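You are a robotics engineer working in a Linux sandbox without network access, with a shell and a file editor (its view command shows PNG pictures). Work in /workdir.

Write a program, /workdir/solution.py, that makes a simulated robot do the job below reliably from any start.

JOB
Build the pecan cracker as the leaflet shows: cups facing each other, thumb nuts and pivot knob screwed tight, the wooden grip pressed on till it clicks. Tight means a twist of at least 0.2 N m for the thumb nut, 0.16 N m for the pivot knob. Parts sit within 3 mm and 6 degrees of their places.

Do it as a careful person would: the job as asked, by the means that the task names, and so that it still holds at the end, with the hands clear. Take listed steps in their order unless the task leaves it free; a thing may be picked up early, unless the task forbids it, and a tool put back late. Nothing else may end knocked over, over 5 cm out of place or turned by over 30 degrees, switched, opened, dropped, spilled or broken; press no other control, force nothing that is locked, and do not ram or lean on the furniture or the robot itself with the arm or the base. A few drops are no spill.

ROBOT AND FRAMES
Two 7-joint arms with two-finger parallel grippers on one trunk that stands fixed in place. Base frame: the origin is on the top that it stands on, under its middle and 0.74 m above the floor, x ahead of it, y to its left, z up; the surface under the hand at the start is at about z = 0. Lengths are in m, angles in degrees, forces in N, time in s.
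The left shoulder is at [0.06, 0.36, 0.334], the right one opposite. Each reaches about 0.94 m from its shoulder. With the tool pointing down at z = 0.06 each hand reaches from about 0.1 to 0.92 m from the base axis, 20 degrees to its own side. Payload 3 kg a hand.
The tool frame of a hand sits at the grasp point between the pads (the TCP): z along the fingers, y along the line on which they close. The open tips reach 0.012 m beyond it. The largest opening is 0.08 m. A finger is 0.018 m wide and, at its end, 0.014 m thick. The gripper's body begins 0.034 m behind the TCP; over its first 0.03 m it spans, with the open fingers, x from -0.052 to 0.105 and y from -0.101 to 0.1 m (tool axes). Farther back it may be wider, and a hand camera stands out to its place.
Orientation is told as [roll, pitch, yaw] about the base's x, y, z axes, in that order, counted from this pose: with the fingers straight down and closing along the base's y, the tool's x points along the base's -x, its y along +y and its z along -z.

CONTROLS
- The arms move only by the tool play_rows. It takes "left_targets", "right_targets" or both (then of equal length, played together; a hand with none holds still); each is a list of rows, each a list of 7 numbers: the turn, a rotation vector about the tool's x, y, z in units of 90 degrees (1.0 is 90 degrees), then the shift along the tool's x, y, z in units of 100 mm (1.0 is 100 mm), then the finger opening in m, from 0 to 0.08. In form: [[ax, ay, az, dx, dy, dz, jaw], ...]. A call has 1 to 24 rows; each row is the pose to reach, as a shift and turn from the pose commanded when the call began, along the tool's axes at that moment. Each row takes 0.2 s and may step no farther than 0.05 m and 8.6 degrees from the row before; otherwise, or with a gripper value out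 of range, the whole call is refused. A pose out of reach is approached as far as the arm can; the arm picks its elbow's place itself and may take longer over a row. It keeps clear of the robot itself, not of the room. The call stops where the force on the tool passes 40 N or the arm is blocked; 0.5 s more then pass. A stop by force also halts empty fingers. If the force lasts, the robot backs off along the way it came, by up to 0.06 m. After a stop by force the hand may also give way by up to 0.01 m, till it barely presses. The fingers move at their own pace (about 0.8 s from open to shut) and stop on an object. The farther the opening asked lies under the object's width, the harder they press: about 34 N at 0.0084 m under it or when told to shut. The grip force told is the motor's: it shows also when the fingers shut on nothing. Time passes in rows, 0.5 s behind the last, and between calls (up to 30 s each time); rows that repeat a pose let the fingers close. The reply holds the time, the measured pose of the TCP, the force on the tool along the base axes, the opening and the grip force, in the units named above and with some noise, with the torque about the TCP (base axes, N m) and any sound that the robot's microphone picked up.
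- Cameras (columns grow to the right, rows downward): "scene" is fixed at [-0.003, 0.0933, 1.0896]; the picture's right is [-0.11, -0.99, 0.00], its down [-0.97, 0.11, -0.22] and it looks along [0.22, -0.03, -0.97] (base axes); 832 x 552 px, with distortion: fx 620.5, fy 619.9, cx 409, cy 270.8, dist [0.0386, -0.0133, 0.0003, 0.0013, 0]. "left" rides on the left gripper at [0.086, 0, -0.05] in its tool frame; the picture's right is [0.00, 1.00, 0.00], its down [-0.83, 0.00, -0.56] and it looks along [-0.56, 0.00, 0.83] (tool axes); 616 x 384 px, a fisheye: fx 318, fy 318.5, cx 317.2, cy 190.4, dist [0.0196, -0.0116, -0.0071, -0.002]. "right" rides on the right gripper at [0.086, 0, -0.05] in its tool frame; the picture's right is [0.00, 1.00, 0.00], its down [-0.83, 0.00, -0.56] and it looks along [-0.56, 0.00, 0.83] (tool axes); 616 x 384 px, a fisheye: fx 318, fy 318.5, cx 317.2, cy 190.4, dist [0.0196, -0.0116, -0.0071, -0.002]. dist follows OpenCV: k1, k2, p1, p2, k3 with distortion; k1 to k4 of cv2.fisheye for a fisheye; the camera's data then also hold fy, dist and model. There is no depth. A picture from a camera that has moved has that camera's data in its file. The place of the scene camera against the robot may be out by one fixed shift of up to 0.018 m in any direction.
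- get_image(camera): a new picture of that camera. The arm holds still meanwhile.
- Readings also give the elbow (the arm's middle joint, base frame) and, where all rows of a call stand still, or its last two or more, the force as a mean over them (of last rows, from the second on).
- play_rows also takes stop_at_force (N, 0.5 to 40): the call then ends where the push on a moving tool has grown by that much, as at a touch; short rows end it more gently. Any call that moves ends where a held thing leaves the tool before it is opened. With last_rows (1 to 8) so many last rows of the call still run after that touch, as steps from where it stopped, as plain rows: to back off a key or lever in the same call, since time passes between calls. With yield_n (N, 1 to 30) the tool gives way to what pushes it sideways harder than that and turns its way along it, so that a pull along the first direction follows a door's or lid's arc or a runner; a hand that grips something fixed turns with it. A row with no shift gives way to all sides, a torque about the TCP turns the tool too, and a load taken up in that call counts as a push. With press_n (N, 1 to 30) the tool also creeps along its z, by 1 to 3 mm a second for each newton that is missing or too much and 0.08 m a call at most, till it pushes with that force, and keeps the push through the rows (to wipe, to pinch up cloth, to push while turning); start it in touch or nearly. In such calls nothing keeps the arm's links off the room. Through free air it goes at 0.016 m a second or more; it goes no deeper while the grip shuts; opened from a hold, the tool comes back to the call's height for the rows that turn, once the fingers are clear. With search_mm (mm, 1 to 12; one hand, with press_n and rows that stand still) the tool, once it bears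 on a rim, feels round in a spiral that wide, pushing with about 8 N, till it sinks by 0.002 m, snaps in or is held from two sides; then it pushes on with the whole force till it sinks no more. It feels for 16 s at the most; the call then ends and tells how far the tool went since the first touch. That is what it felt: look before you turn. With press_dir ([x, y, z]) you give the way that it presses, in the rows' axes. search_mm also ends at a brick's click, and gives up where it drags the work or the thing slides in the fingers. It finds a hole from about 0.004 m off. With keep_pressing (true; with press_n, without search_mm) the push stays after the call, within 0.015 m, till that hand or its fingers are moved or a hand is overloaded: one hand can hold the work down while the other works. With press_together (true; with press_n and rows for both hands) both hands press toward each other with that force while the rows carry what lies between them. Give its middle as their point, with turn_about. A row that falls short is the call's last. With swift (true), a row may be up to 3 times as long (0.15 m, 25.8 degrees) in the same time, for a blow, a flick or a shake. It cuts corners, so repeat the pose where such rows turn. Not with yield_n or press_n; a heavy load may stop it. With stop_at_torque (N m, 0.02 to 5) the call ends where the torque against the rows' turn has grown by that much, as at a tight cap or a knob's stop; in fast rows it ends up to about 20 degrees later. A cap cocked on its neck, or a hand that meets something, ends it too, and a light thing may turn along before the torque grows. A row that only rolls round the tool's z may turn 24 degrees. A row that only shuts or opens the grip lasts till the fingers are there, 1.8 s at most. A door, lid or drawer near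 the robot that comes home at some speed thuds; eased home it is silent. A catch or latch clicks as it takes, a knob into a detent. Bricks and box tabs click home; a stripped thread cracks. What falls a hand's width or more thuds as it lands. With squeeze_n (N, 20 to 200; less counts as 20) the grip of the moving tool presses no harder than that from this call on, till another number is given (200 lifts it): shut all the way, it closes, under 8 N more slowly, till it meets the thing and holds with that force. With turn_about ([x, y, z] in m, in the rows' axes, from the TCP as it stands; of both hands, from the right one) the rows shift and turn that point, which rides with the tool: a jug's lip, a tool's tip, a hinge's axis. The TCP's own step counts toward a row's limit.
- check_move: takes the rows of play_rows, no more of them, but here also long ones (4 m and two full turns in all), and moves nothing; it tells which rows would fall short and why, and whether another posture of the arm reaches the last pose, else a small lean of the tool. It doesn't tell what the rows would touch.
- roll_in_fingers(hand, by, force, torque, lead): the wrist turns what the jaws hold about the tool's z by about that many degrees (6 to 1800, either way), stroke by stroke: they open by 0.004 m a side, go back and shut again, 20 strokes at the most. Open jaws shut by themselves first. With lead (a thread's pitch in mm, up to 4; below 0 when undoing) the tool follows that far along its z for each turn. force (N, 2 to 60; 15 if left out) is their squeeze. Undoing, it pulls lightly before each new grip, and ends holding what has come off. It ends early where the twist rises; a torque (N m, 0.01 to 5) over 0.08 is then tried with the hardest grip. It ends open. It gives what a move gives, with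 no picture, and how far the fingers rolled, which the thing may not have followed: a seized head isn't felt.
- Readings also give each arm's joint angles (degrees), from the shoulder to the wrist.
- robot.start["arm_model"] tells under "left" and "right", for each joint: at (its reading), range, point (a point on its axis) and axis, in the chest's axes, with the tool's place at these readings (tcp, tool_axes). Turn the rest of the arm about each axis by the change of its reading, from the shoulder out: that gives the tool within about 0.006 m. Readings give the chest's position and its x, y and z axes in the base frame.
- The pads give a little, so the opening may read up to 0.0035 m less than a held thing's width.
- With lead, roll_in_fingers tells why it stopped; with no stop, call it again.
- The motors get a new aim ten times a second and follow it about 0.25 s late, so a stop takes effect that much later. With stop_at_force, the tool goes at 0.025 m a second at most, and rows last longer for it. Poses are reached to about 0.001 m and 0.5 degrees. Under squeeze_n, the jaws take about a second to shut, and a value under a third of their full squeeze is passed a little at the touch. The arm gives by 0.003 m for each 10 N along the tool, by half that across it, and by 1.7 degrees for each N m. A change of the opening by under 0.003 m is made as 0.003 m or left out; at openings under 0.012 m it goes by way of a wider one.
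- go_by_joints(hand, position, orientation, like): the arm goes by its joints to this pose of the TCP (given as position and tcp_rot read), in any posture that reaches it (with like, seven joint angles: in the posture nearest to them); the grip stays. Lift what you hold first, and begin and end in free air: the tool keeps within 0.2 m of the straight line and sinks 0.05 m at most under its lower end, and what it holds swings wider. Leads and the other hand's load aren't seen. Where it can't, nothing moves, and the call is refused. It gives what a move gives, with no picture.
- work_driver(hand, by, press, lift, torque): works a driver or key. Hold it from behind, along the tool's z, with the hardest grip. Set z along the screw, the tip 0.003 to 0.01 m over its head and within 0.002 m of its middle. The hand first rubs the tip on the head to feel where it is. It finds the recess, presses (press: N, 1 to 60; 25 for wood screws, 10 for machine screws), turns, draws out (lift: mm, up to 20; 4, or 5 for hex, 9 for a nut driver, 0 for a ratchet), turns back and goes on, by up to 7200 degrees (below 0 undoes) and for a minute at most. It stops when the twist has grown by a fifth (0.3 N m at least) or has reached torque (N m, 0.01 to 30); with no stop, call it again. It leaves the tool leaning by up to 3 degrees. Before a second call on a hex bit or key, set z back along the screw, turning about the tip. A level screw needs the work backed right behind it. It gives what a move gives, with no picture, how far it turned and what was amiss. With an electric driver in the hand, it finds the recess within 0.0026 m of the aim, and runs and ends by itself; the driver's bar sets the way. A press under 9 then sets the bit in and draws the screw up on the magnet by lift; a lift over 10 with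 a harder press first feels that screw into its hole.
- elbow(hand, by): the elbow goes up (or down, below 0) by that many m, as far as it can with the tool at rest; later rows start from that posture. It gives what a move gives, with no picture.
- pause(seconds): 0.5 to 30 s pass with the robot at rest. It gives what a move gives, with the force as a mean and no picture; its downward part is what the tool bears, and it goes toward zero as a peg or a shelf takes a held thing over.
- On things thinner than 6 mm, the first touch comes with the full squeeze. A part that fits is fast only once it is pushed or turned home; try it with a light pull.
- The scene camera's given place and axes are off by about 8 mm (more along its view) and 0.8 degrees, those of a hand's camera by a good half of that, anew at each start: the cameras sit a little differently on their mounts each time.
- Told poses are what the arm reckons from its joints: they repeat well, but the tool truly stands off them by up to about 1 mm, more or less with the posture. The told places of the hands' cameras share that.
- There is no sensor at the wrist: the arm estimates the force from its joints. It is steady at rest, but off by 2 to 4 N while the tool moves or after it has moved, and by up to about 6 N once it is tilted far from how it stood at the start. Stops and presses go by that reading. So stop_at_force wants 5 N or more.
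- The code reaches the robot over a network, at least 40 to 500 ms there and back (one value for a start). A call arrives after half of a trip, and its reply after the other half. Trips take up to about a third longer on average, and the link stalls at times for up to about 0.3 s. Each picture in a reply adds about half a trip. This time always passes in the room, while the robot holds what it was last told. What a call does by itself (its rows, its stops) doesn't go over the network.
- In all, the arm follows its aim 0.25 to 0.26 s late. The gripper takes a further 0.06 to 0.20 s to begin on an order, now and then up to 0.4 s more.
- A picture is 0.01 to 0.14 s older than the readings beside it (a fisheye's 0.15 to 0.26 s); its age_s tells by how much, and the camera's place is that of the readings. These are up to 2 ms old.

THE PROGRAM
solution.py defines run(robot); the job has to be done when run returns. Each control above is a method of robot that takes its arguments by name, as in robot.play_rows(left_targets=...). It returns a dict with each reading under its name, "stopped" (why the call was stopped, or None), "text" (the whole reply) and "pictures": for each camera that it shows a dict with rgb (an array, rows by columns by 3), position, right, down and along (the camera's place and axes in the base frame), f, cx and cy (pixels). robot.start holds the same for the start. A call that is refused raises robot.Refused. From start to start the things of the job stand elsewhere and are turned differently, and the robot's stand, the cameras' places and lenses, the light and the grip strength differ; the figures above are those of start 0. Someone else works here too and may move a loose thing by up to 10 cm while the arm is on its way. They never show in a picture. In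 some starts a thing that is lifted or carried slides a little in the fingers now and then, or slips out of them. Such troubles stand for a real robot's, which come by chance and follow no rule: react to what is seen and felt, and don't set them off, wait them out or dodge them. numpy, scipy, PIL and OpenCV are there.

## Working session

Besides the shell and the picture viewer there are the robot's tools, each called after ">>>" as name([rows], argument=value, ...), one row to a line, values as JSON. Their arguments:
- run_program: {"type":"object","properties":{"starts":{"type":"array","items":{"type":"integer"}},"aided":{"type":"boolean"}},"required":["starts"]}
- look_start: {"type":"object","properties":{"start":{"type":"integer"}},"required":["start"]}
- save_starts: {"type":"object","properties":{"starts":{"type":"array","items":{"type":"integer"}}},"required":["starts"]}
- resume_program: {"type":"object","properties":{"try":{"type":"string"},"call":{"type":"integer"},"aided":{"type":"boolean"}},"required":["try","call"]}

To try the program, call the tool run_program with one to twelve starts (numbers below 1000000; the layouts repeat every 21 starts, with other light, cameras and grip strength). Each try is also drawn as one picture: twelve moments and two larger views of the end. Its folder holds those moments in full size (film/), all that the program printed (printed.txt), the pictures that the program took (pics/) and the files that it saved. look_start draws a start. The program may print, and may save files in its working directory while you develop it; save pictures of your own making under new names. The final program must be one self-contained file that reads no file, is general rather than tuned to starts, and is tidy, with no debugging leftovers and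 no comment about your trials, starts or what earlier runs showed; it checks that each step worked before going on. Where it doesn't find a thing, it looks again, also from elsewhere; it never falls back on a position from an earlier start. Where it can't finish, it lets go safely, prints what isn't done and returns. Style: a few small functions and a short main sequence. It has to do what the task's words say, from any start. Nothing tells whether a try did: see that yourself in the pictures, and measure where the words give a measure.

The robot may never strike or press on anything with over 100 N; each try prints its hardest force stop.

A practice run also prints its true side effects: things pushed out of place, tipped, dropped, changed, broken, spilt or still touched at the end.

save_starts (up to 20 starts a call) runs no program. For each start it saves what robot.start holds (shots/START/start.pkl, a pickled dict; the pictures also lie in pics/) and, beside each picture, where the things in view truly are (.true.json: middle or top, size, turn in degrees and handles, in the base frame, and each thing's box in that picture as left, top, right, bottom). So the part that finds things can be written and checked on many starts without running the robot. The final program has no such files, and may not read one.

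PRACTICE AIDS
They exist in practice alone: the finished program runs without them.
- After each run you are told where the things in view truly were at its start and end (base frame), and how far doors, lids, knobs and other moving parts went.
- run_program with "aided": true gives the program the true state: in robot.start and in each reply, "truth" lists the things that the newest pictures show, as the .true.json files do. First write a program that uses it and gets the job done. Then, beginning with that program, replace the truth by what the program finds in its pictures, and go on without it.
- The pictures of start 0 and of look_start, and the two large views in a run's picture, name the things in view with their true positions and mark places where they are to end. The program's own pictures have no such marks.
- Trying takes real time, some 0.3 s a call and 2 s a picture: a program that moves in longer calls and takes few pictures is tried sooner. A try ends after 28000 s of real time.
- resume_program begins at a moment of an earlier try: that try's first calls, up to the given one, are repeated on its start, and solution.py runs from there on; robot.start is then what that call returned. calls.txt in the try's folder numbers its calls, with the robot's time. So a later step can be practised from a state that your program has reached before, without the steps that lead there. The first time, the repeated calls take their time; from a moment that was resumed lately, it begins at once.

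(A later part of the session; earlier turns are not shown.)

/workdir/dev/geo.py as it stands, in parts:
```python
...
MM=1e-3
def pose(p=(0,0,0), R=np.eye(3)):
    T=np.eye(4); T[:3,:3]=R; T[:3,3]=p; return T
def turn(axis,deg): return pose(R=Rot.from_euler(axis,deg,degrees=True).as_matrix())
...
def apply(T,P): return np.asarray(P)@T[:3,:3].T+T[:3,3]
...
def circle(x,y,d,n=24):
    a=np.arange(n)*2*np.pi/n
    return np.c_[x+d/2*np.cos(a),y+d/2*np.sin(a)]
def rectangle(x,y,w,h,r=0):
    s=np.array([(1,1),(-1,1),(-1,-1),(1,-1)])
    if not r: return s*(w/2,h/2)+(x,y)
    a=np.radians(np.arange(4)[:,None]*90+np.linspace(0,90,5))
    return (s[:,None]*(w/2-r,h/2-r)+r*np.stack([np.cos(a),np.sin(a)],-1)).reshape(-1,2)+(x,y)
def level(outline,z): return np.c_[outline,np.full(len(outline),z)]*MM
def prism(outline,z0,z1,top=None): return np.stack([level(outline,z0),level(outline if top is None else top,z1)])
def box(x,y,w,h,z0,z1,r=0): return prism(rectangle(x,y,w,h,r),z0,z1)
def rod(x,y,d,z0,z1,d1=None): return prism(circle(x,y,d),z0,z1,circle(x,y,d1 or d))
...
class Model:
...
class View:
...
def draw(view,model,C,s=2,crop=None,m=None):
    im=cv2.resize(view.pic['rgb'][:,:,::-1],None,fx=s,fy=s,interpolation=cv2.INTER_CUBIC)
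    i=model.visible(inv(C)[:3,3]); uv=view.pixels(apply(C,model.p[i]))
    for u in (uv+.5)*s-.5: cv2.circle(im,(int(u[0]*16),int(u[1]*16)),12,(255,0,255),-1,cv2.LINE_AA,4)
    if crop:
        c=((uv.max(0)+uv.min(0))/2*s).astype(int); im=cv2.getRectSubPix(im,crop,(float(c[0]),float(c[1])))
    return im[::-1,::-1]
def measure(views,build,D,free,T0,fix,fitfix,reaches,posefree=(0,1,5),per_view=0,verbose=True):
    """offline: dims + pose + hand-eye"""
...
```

View /workdir/tmp/a.png

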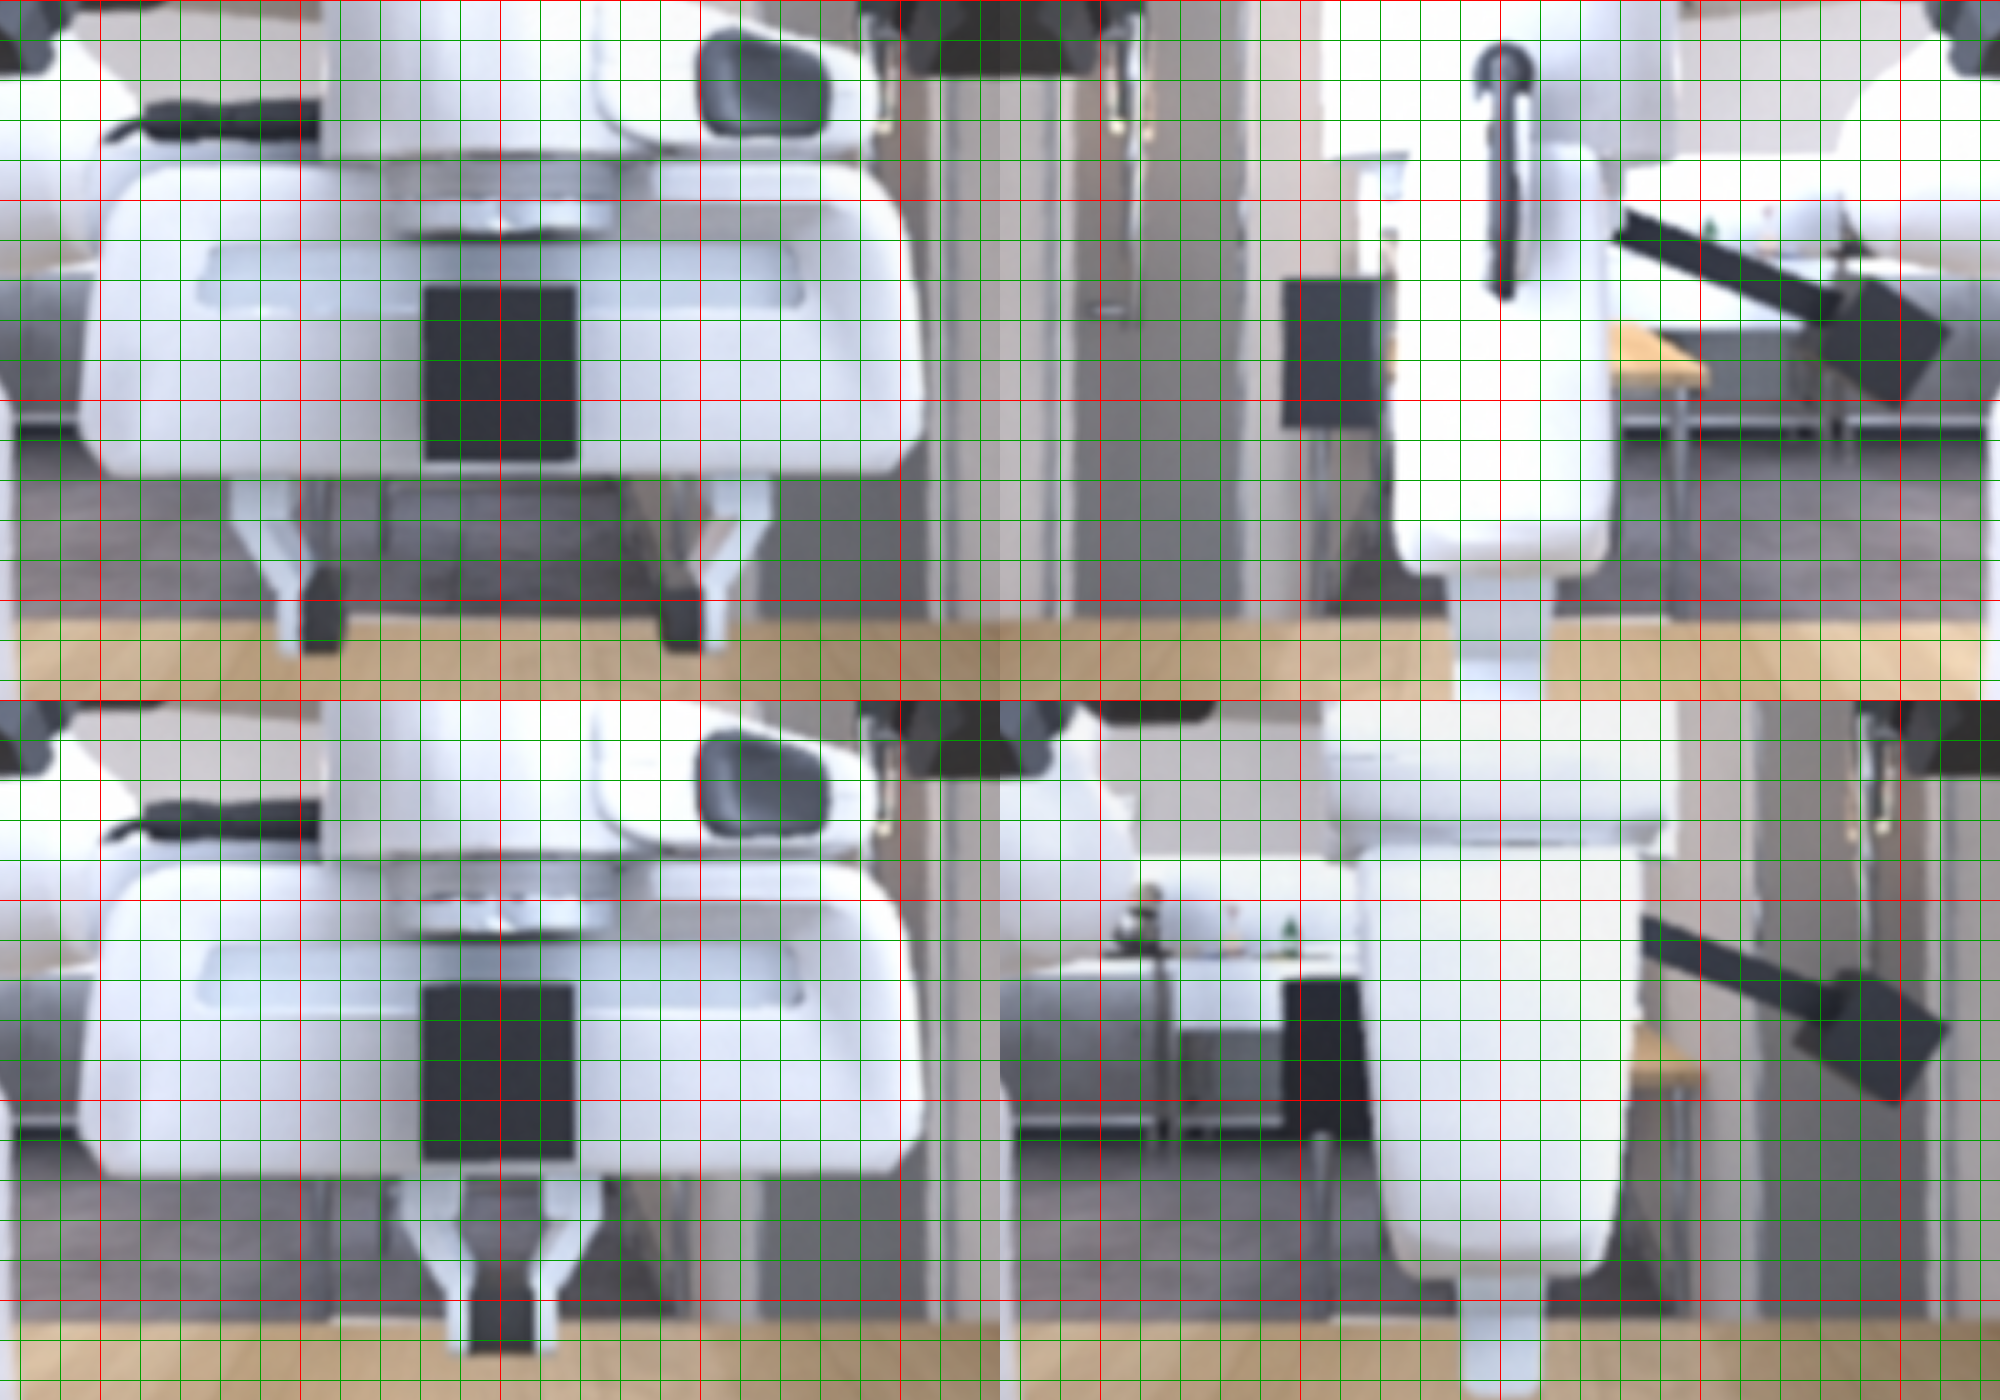

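```bash
cd /workdir; export OPENBLAS_NUM_THREADS=1; cat > dev/mp3.py <<'EOF'
import sys;sys.path.insert(0,'dev')
from geo import *
import pickle,json
np.set_printoptions(linewidth=200,suppress=True)
F=pickle.load(open('tmp/fix.pkl','rb'))
P={0:pickle.load(open('runs/007_start0/views.pkl','rb')),7:pickle.load(open('runs/008_start7/views.pkl','rb')),6:pickle.load(open('runs/008_start6/views.pkl','rb'))}
ims=[]
def go(r,name,b,D,T,pf=(0,1,2,5),fixed=(),idx=None,z=2.4,reach=[5,4,3,3,2,2]):
    ps=[p for p in P[r] if p['name']==name] if idx is None else [P[r][i] for i in idx]
    fix=F[r,ps[0]['side']]; V=[View(p) for p in ps]
    t=[t for t in json.load(open(f'shots/{r}/pics/000_scene.true.json'))['things'] if t['name']==name][-1]
    T=pose((*t['centre'][:2],0))@turn('z',t['yaw'])@T
    bb=lambda D:b(type('D',(),D))
    print('==',name)
    D,T1,_,Cs=measure(V,bb,D,[k for k in D if k not in fixed],T,fix,False,reach,posefree=pf,per_view=0.0002)
    M=Model(*bb(D)); ims.append(np.hstack([draw(V[i],M,Cs[i],z,(490,330)) for i in (list(range(len(V)))*4)[:4]]))
I=np.eye(4)
def cup(x0,x1,d,z): return apply(pose((0,0,z*MM))@turn('y',90),rod(0,0,d,x0,x1))
ring=lambda d:([rod(0,0,d.d,0,d.h)],[level(circle(0,0,d.hole),d.h)])
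if sys.argv[1]=='a':
    go(0,'pivot knob',ring,dict(d=33,h=15,hole=8.5),I,(0,1))
    go(6,'pivot spacer',ring,dict(d=28,h=20,hole=13),I,(0,1))
    go(0,'thumb nut',ring,dict(d=26,h=14,hole=6.5),I,(0,1))
    link=lambda d:([box(0,0,d.l,d.w,0,d.h,d.r)],[level(circle(s*d.s/2,0,d.hole),d.h) for s in(-1,1)])
    go(0,'toggle link',link,dict(l=75,w=20,h=8,r=5,s=55,hole=9),I,(0,1,5))
    go(7,'anvil block',lambda d:([box(0,0,d.l,d.w,0,d.h,d.r),cup(d.l/2,d.c,d.cd,d.cz)],[level(circle(0,0,d.hole),d.h)]),dict(l=40,w=40,h=32,r=3,c=30,cd=17,cz=21,hole=7.5),pose((-.005,0,0)),(0,1,5))
else:
    go(0,'ram bar',lambda d:([box(0,0,d.l,d.w,0,d.h),cup(-d.c,-d.l/2,d.cd,d.h/2),rod(d.px,0,d.pd,d.h,d.ph-d.ch),rod(d.px,0,d.pd,d.ph-d.ch,d.ph,d.pt)],[]),dict(l=89,w=18,h=18,c=54.5,cd=17,px=36,pd=8,ph=34,ch=3,pt=5),pose((.005,0,0)),(0,1,5),z=2)
    go(7,'cracker lever',lambda d:([rod(0,0,d.d,0,d.h),box(0,-d.l/2,d.w,d.l,0,d.h)]+[s for y in(d.p1,d.p2) for s in (rod(0,-y,d.pd,d.h,d.ph-d.ch),rod(0,-y,d.pd,d.ph-d.ch,d.ph,d.pt))],[level(circle(0,0,d.hole),d.h)]),dict(d=32,h=10,l=160,w=16,p1=42,p2=150,pd=8,ph=26,ch=3,pt=5,hole=13),pose((0,.072,0)),(0,1,5),z=1.3)
    go(7,'shell guard',lambda d:([box(0,0,d.w,d.l,d.h-d.t,d.h),rod(0,0,d.kd,d.h,d.kh)]+[box(0,s*(d.l-d.t)/2,d.w,d.t,0,d.h-d.t) for s in(-1,1)],[]),dict(w=41,l=81,h=44,t=2,kd=13,kh=57),I,(0,1,5),z=1.8)
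    go(0,'shell pan',lambda d:([prism(rectangle(0,0,d.w0,d.l0,d.r),0,d.h,rectangle(0,0,d.w,d.l,d.r))],[level(rectangle(0,0,d.wi,d.li,2),d.h)]),dict(w=50,l=90,h=10.5,r=5,w0=47,l0=87,wi=46,li=86),I,(0,1,5),z=2)
    def pear(d):
        pr=[(0,d.d0),(d.z1,d.d1),(d.z2,d.d2),(d.z3,d.d3),(d.z4,d.d4),(d.z5,d.d5)]
        return [rod(0,0,a[1],a[0],b[0],b[1]) for a,b in zip(pr,pr[1:])],[]
    go(6,'lever grip',pear,dict(d0=16,z1=6,d1=16,z2=18,d2=26,z3=27,d3=28,z4=35,d4=22,z5=39,d5=12),pose((0,0,.014))@turn('z',float(sys.argv[2]))@turn('y',90)@pose((0,0,-.0195)),(0,1,2,3,4),z=4,reach=[8,6,5,4,3,3,2,2])
cv2.imwrite(f'tmp/{sys.argv[1]}.png',np.vstack(ims))
EOF
python3 dev/mp3.py a | grep -v '^ *\['; python3 dev/mp3.py b 0 | grep -v '^ *\['
```

```text
== pivot knob
rms 0.198 inl 0.84 pose [1.09 0.96 0.  ] [0. 0. 0.] fix [ 4.35  1.21 -2.87] [-0.294  0.087 -0.02 ]
d=33.33(0.14) h=14.69(0.21) hole=8.53(0.18)
== pivot spacer
rms 0.248 inl 0.93 pose [-0.47  0.17  0.  ] [0. 0. 0.] fix [-3.5   0.92 -3.15] [-0.033  0.008 -0.001]
d=28.10(0.16) h=19.16(0.24) hole=12.92(0.23)
== thumb nut
rms 0.264 inl 0.8 pose [ 0.29 -0.32  0.  ] [0. 0. 0.] fix [ 1.77 -1.76  4.3 ] [-0.468 -0.197  1.287]
d=25.28(0.14) h=13.43(0.21) hole=6.43(0.21)
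== toggle link
rms 0.221 inl 0.93 pose [0.78 0.44 0.  ] [ 0.    0.   -0.13] fix [ 4.35  1.21 -2.87] [-0.294  0.087 -0.02 ]
l=75.09(0.30) w=20.15(0.13) h=7.35(0.20) r=4.91(0.45) s=55.13(0.23) hole=9.56(0.15)
== anvil block
rms 0.22 inl 0.89 pose [-0.71  0.72  0.  ] [ 0.    0.   -0.27] fix [-2.67  3.13  0.26] [0.004 0.001 0.03 ]
l=39.99(0.17) w=40.01(0.19) h=30.00(0.19) r=3.20(0.35) c=30.12(0.18) cd=17.87(0.36) cz=19.19(0.37) hole=7.92(0.21)
== ram bar
rms 0.271 inl 0.83 pose [1.4  1.27 0.  ] [0.   0.   0.14] fix [ 4.35  1.21 -2.87] [-0.294  0.087 -0.02 ]
l=88.99(0.24) w=17.01(0.12) h=16.86(0.21) c=54.67(0.20) cd=17.43(0.33) px=34.73(0.14) pd=7.98(0.13) ph=33.63(0.25) ch=3.15(0.33) pt=3.86(0.21)
== cracker lever
rms 0.227 inl 0.85 pose [1.03 0.04 0.  ] [0.   0.   0.24] fix [-2.85 -1.49 -0.1 ] [0.296 0.075 0.024]
d=31.99(0.19) h=9.02(0.17) l=159.66(0.30) w=15.30(0.10) p1=41.95(0.16) p2=150.12(0.23) pd=7.97(0.15) ph=25.20(0.24) ch=3.31(0.36) pt=3.78(0.21) hole=12.81(0.26)
== shell guard
rms 0.21 inl 0.91 pose [-0.14 -0.65  0.  ] [ 0.    0.   -0.07] fix [-2.67  3.13  0.26] [0.004 0.001 0.03 ]
w=40.81(0.10) l=80.67(0.14) h=41.38(0.17) t=0.06(0.10) kd=13.64(0.17) kh=56.20(0.35)
== shell pan
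rms 0.284 inl 0.77 pose [-0.44  0.14  0.  ] [ 0.    0.   -1.16] fix [ 1.77 -1.76  4.3 ] [-0.468 -0.197  1.287]
w=49.93(0.16) l=92.01(0.25) h=9.75(0.20) r=6.54(0.64) w0=48.51(0.34) l0=87.30(0.44) wi=46.85(0.16) li=86.46(0.24)
== lever grip
rms 0.296 inl 0.52 pose [ 0.89 -0.73  0.07] [-0.3  -0.57  0.  ] fix [-3.5   0.92 -3.15] [-0.033  0.008 -0.001]
d0=16.51(1.54) z1=3.32(0.61) d1=22.51(0.52) z2=17.28(0.57) d2=28.33(0.36) z3=26.18(0.83) d3=22.75(0.74) z4=33.84(0.61) d4=18.49(0.52) z5=39.47(0.54) d5=17.49(0.53)
```

View /workdir/tmp/b.png

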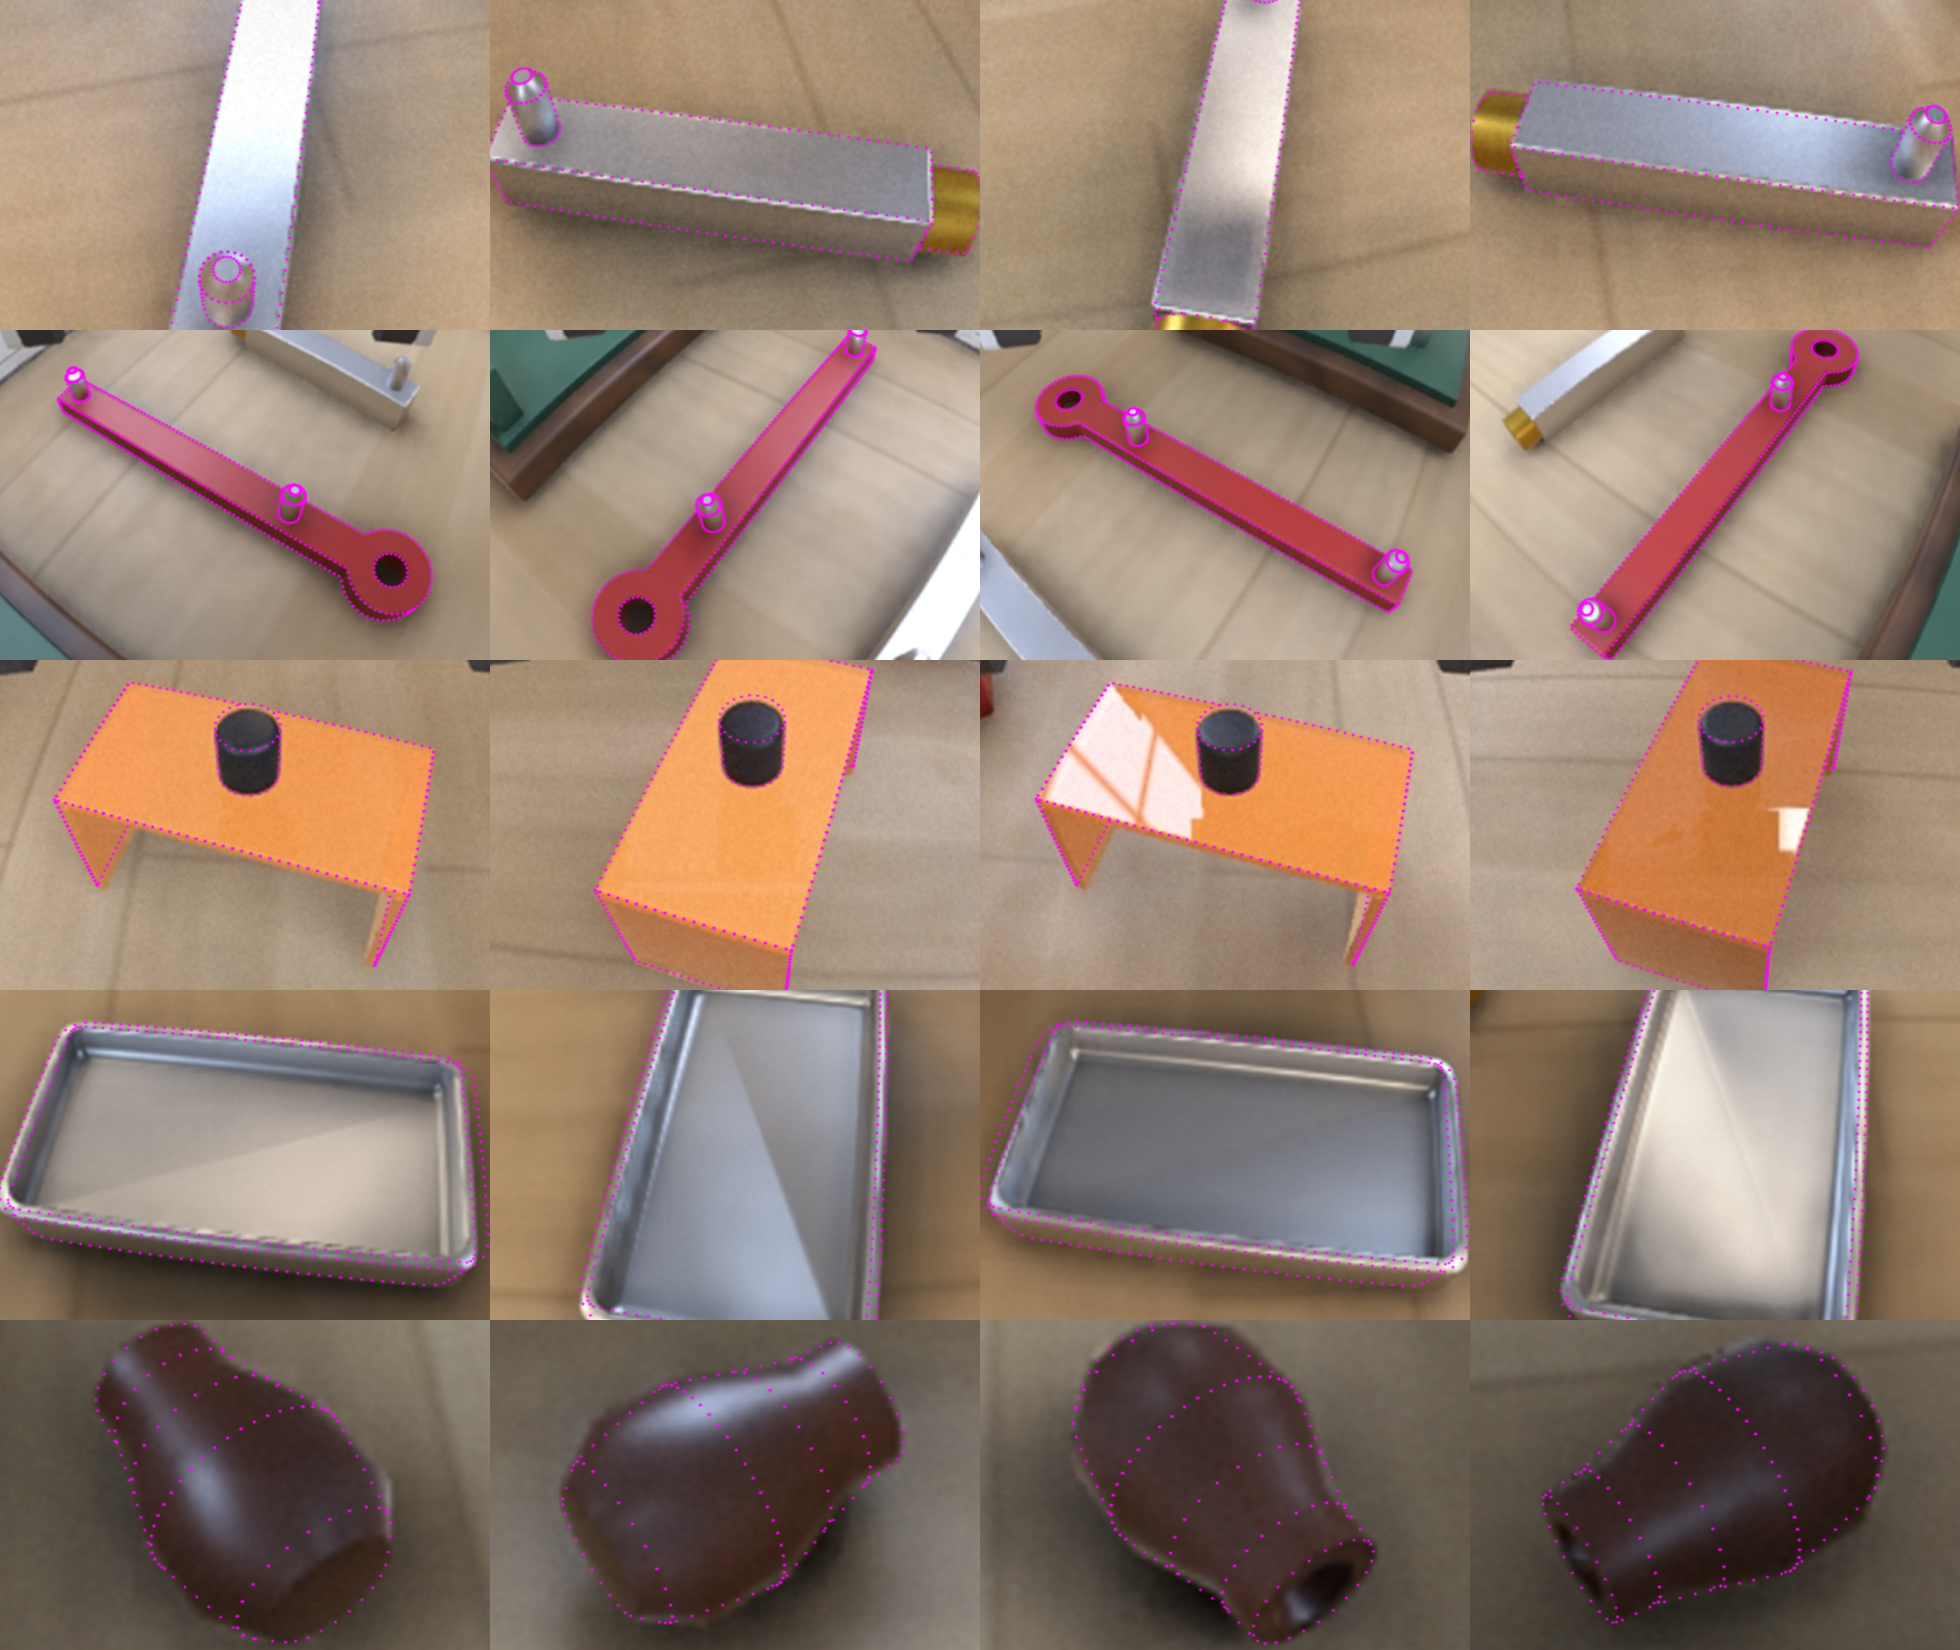

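```bash
mkdir -p /workdir/src; cd /workdir; cat > src/a_geometry.py <<'EOF'
"""Builds the pecan cracker.

The hand cameras are calibrated on the cracker's base, and the parts are found by fitting their solid models to
the pictures. Each part is then fetched by whichever arm reaches it, fitted in the leaflet's order and checked.
Models are written in mm; poses are 4 x 4 matrices in m.
"""
from dataclasses import dataclass, field

import cv2
import numpy as np
from scipy.spatial.transform import Rotation

MM = 1e-3
inv, norm = np.linalg.inv, np.linalg.norm


class Trouble(Exception):
    """A step did not work out; it may be tried again."""


# ---------------------------------------------------------------- geometry

def pose(point=(0, 0, 0), axes=np.eye(3)):
    T = np.eye(4)
    T[:3, :3], T[:3, 3] = axes, point
    return T


def shift(x=0, y=0, z=0):
    return pose(np.array([x, y, z]) * MM)


def turn(axes, degrees):
    return pose(axes=Rotation.from_euler(axes, degrees, degrees=True).as_matrix())


def nudge(v):
    """The pose of a small shift (m) and rotation vector (rad)."""
    return pose(v[:3], Rotation.from_rotvec(v[3:6]).as_matrix())


def apply(T, points):
    return np.asarray(points) @ T[:3, :3].T + T[:3, 3]


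def unit(v):
    return v / (norm(v, axis=-1, keepdims=True) + 1e-12)


def angle(T):
    return np.degrees(Rotation.from_matrix(T[:3, :3]).magnitude())


def heading(T):
    return np.degrees(np.arctan2(T[1, 0] - T[0, 1], T[0, 0] + T[1, 1]))


DOWN = turn('y', 180)


def hand_pose(point, yaw=0, tilt=0):
    """A tool pose with the fingers down; a positive tilt leans the hand away from its camera."""
    return pose(point) @ turn('z', yaw) @ turn('y', tilt) @ DOWN


def circle(x, y, d):
    a = np.radians(np.arange(0, 360, 15))
    return np.c_[x + d / 2 * np.cos(a), y + d / 2 * np.sin(a)]


def rectangle(x, y, w, h, r=0):
    corners = np.array([(1, 1), (-1, 1), (-1, -1), (1, -1)])[:, None] * (w / 2 - r, h / 2 - r)
    a = np.radians(np.arange(4)[:, None] * 90 + np.linspace(0, 90, 5 if r else 1))
    return (corners + r * np.stack([np.cos(a), np.sin(a)], -1)).reshape(-1, 2) + (x, y)


def level(outline, z):
    return np.c_[outline, np.full(len(outline), z)] * MM


def box(x, y, w, h, z0, z1, r=0):
    """A solid is a stack of rings of corner points."""
    return np.stack([level(rectangle(x, y, w, h, r), z) for z in (z0, z1)])


def lathe(x, y, *profile):
    return np.stack([level(circle(x, y, d), z) for z, d in profile])


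def rod(x, y, d, z0, z1):
    return lathe(x, y, (z0, d), (z1, d))


def pin(x, y, d, z0, z1, chamfer, tip):
    return lathe(x, y, (z0, d), (z1 - chamfer, d), (z1, tip))


def face_normals(solid):
    """Outward normals by band and side, with the end faces as the first and the last band."""
    sides = unit(np.cross(np.roll(solid[:-1], -1, 1) - solid[:-1], solid[1:] - solid[:-1]))
    ends = [unit(np.cross(ring - ring[0], np.roll(ring, -1, 0) - ring[0]).sum(0)) for ring in solid[[0, -1]]]
    return np.concatenate([-ends[0] + 0 * sides[:1], sides, ends[1] + 0 * sides[:1]])


class Model:
    """Convex solids and the rims of their holes, with points sampled along all edges."""

    def __init__(self, solids, rims=(), spacing=2 * MM):
        self.solids, self.rims, self.planes = solids, rims, []
        edges = []
        for number, solid in enumerate(solids):
            n = face_normals(solid)
            normals = np.vstack([n[0, :1], n[1:-1].reshape(-1, 3), n[-1, :1]])
            self.planes.append((normals, (solid.reshape(-1, 3) @ normals.T).max(0)))
            edges += [(solid, np.roll(solid, -1, 1), n[:-1], n[1:], number),
                      (solid[:-1], solid[1:], np.roll(n[1:-1], 1, 1), n[1:-1], number)]
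        for rim, normal in rims:
            n = 0 * rim + normal
            edges.append((rim, np.roll(rim, -1, 0), n, n, -1))
        a, b, n1, n2 = (np.concatenate([e[k].reshape(-1, 3) for e in edges]) for k in range(4))
        owner = np.concatenate([np.full(e[0].size // 3, e[4]) for e in edges])
        length = norm(b - a, axis=1)
        count = np.maximum(1, np.round(length / spacing)).astype(int)
        i = np.repeat(np.arange(len(a)), count)
        along = np.concatenate([(np.arange(k) + 0.5) / k for k in count])
        self.points, self.tangents = a[i] + (b - a)[i] * along[:, None], unit(b - a)[i]
        self.n1, self.n2, self.owner, self.length = n1[i], n2[i], owner[i], (length / count)[i]
        self.sharp = ((self.n1 * self.n2).sum(1) < 0.6) | (self.owner < 0)
        inward = np.array([unit(s.mean((0, 1)) - p) for p, s in
                           zip(self.points, (solids[k] for k in self.owner))])
        lift = unit(self.n1 + self.n2)
        axis = np.array([unit(solids[k][-1].mean(0) - solids[k][0].mean(0)) for k in self.owner])
        rise = np.sign((inward * axis).sum(1))[:, None] * axis
        sideways = unit(lift - (lift * axis).sum(1)[:, None] * axis)
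        self.probes = self.points + 0.3 * MM * np.where(self.owner[:, None] < 0, lift, sideways + rise)

    def hides(self, points, eye, owner=-1):
        """Which of the points lie in a solid, or behind one as seen from the eye."""
        hidden = np.zeros(len(points), bool)
        for number, (normals, offsets) in enumerate(self.planes):
            here, there = points @ normals.T - offsets, eye @ normals.T - offsets
            t = here / (here - there + 1e-12)
            enter = np.where(here > 0, np.where(there < 0, t, 2), 0).max(1)
            leave = np.where((here <= 0) & (there > 0), t, 1).min(1)
            hidden |= (enter < leave) & (owner != number)
        return hidden

    def visible(self, eye):
        """The indices of the points on outlines and sharp edges that the eye sees."""
        front1, front2 = (((eye - self.points) * n).sum(1) > 0 for n in (self.n1, self.n2))
        i = np.flatnonzero((front1 != front2) | (front1 & self.sharp))
        return i[~self.hides(self.probes[i], eye, self.owner[i])]


def skin(solids, spacing):
    """Points spread over the solids' surfaces."""
    quads = []
    for solid in solids:
        closed = np.concatenate([0 * solid[:1] + solid[0].mean(0), solid, 0 * solid[:1] + solid[-1].mean(0)])
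        turned = np.roll(closed, -1, 1)
        quads += list(np.stack([closed[:-1], turned[:-1], closed[1:], turned[1:]], 2).reshape(-1, 4, 3))
    points = []
    for a, b, c, d in quads:
        u, v = (np.linspace(0, 1, 2 + int(max(norm(e), norm(f)) / spacing))
                for e, f in ((b - a, d - c), (c - a, d - b)))
        u, v = u[:, None, None], v[None, :, None]
        points.append(((a + (b - a) * u) * (1 - v) + (c + (d - c) * u) * v).reshape(-1, 3))
    points = np.vstack(points)
    return points[np.unique(np.round(points / (0.7 * spacing)), axis=0, return_index=True)[1]]
EOF
cat > dev/mp4.py <<'EOF'
import sys;sys.path.insert(0,'dev')
import geo
from geo import *
import pickle,json
sys.path.insert(0,'src'); import a_geometry as A
class M2(A.Model):
    def __init__(s,solids,marks=(),spacing=0.002,counts=None):
        super().__init__(solids,[(m,(0,0,1)) for m in marks],spacing=0.05); s.p=s.points; s.t=s.tangents; s.counts=None
geo.Model=M2
F=pickle.load(open('tmp/fix.pkl','rb'))
P=pickle.load(open('runs/008_start6/views.pkl','rb'))
ps=[p for p in P if p['name']=='lever grip']; fix=F[6,'right'].copy(); fix[:3]-=0.0008*np.array([0,-0.56,0.83]); V=[View(p) for p in ps]
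def pear(D):
    d=type('D',(),D)
    return [A.lathe(0,0,(0,d.d0),(d.z1,d.d1),(d.z2,d.d2),(d.z3,d.d3),(d.z4,d.d4),(d.z5,d.d5))],[level(circle(0,0,d.hole)[::-1],0)][:0]
D=dict(d0=17.5,z1=6,d1=17.5,z2=15,d2=24,z3=24,d3=28,z4=33,d4=25,z5=39,d5=15)
T=pose((.454,-.405,0.014))@turn('z',-62+180)@turn('y',90)@pose((0,0,-.0195))
D,T1,_,Cs=measure(V,pear,D,[k for k in D],T,fix,False,[6,5,4,3,3,2,2,2],posefree=(0,1,2,3,4))
print(T1)
M=M2(*pear(D)); cv2.imwrite('tmp/a.png',np.hstack([draw(V[i],M,Cs[i],5,(490,490)) for i in range(4)]))
EOF
python3 dev/mp4.py
```

```text
Traceback (most recent call last):
  File "/workdir/dev/mp4.py", line 18, in <module>
    D,T1,_,Cs=measure(V,pear,D,[k for k in D],T,fix,False,[6,5,4,3,3,2,2,2],posefree=(0,1,2,3,4))
              ~~~~~~~^^^^^^^^^^^^^^^^^^^^^^^^^^^^^^^^^^^^^^^^^^^^^^^^^^^^^^^^^^^^^^^^^^^^^^^^^^^^
  File "/workdir/dev/geo.py", line 105, in measure
    M=Model(*build(dims(x)))
             ~~~~~^^^^^^^^^
  File "/workdir/dev/mp4.py", line 15, in pear
    return [A.lathe(0,0,(0,d.d0),(d.z1,d.d1),(d.z2,d.d2),(d.z3,d.d3),(d.z4,d.d4),(d.z5,d.d5))],[level(circle(0,0,d.hole)[::-1],0)][:0]
                                                                                                                 ^^^^^^
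AttributeError: type object 'D' has no attribute 'hole'
```

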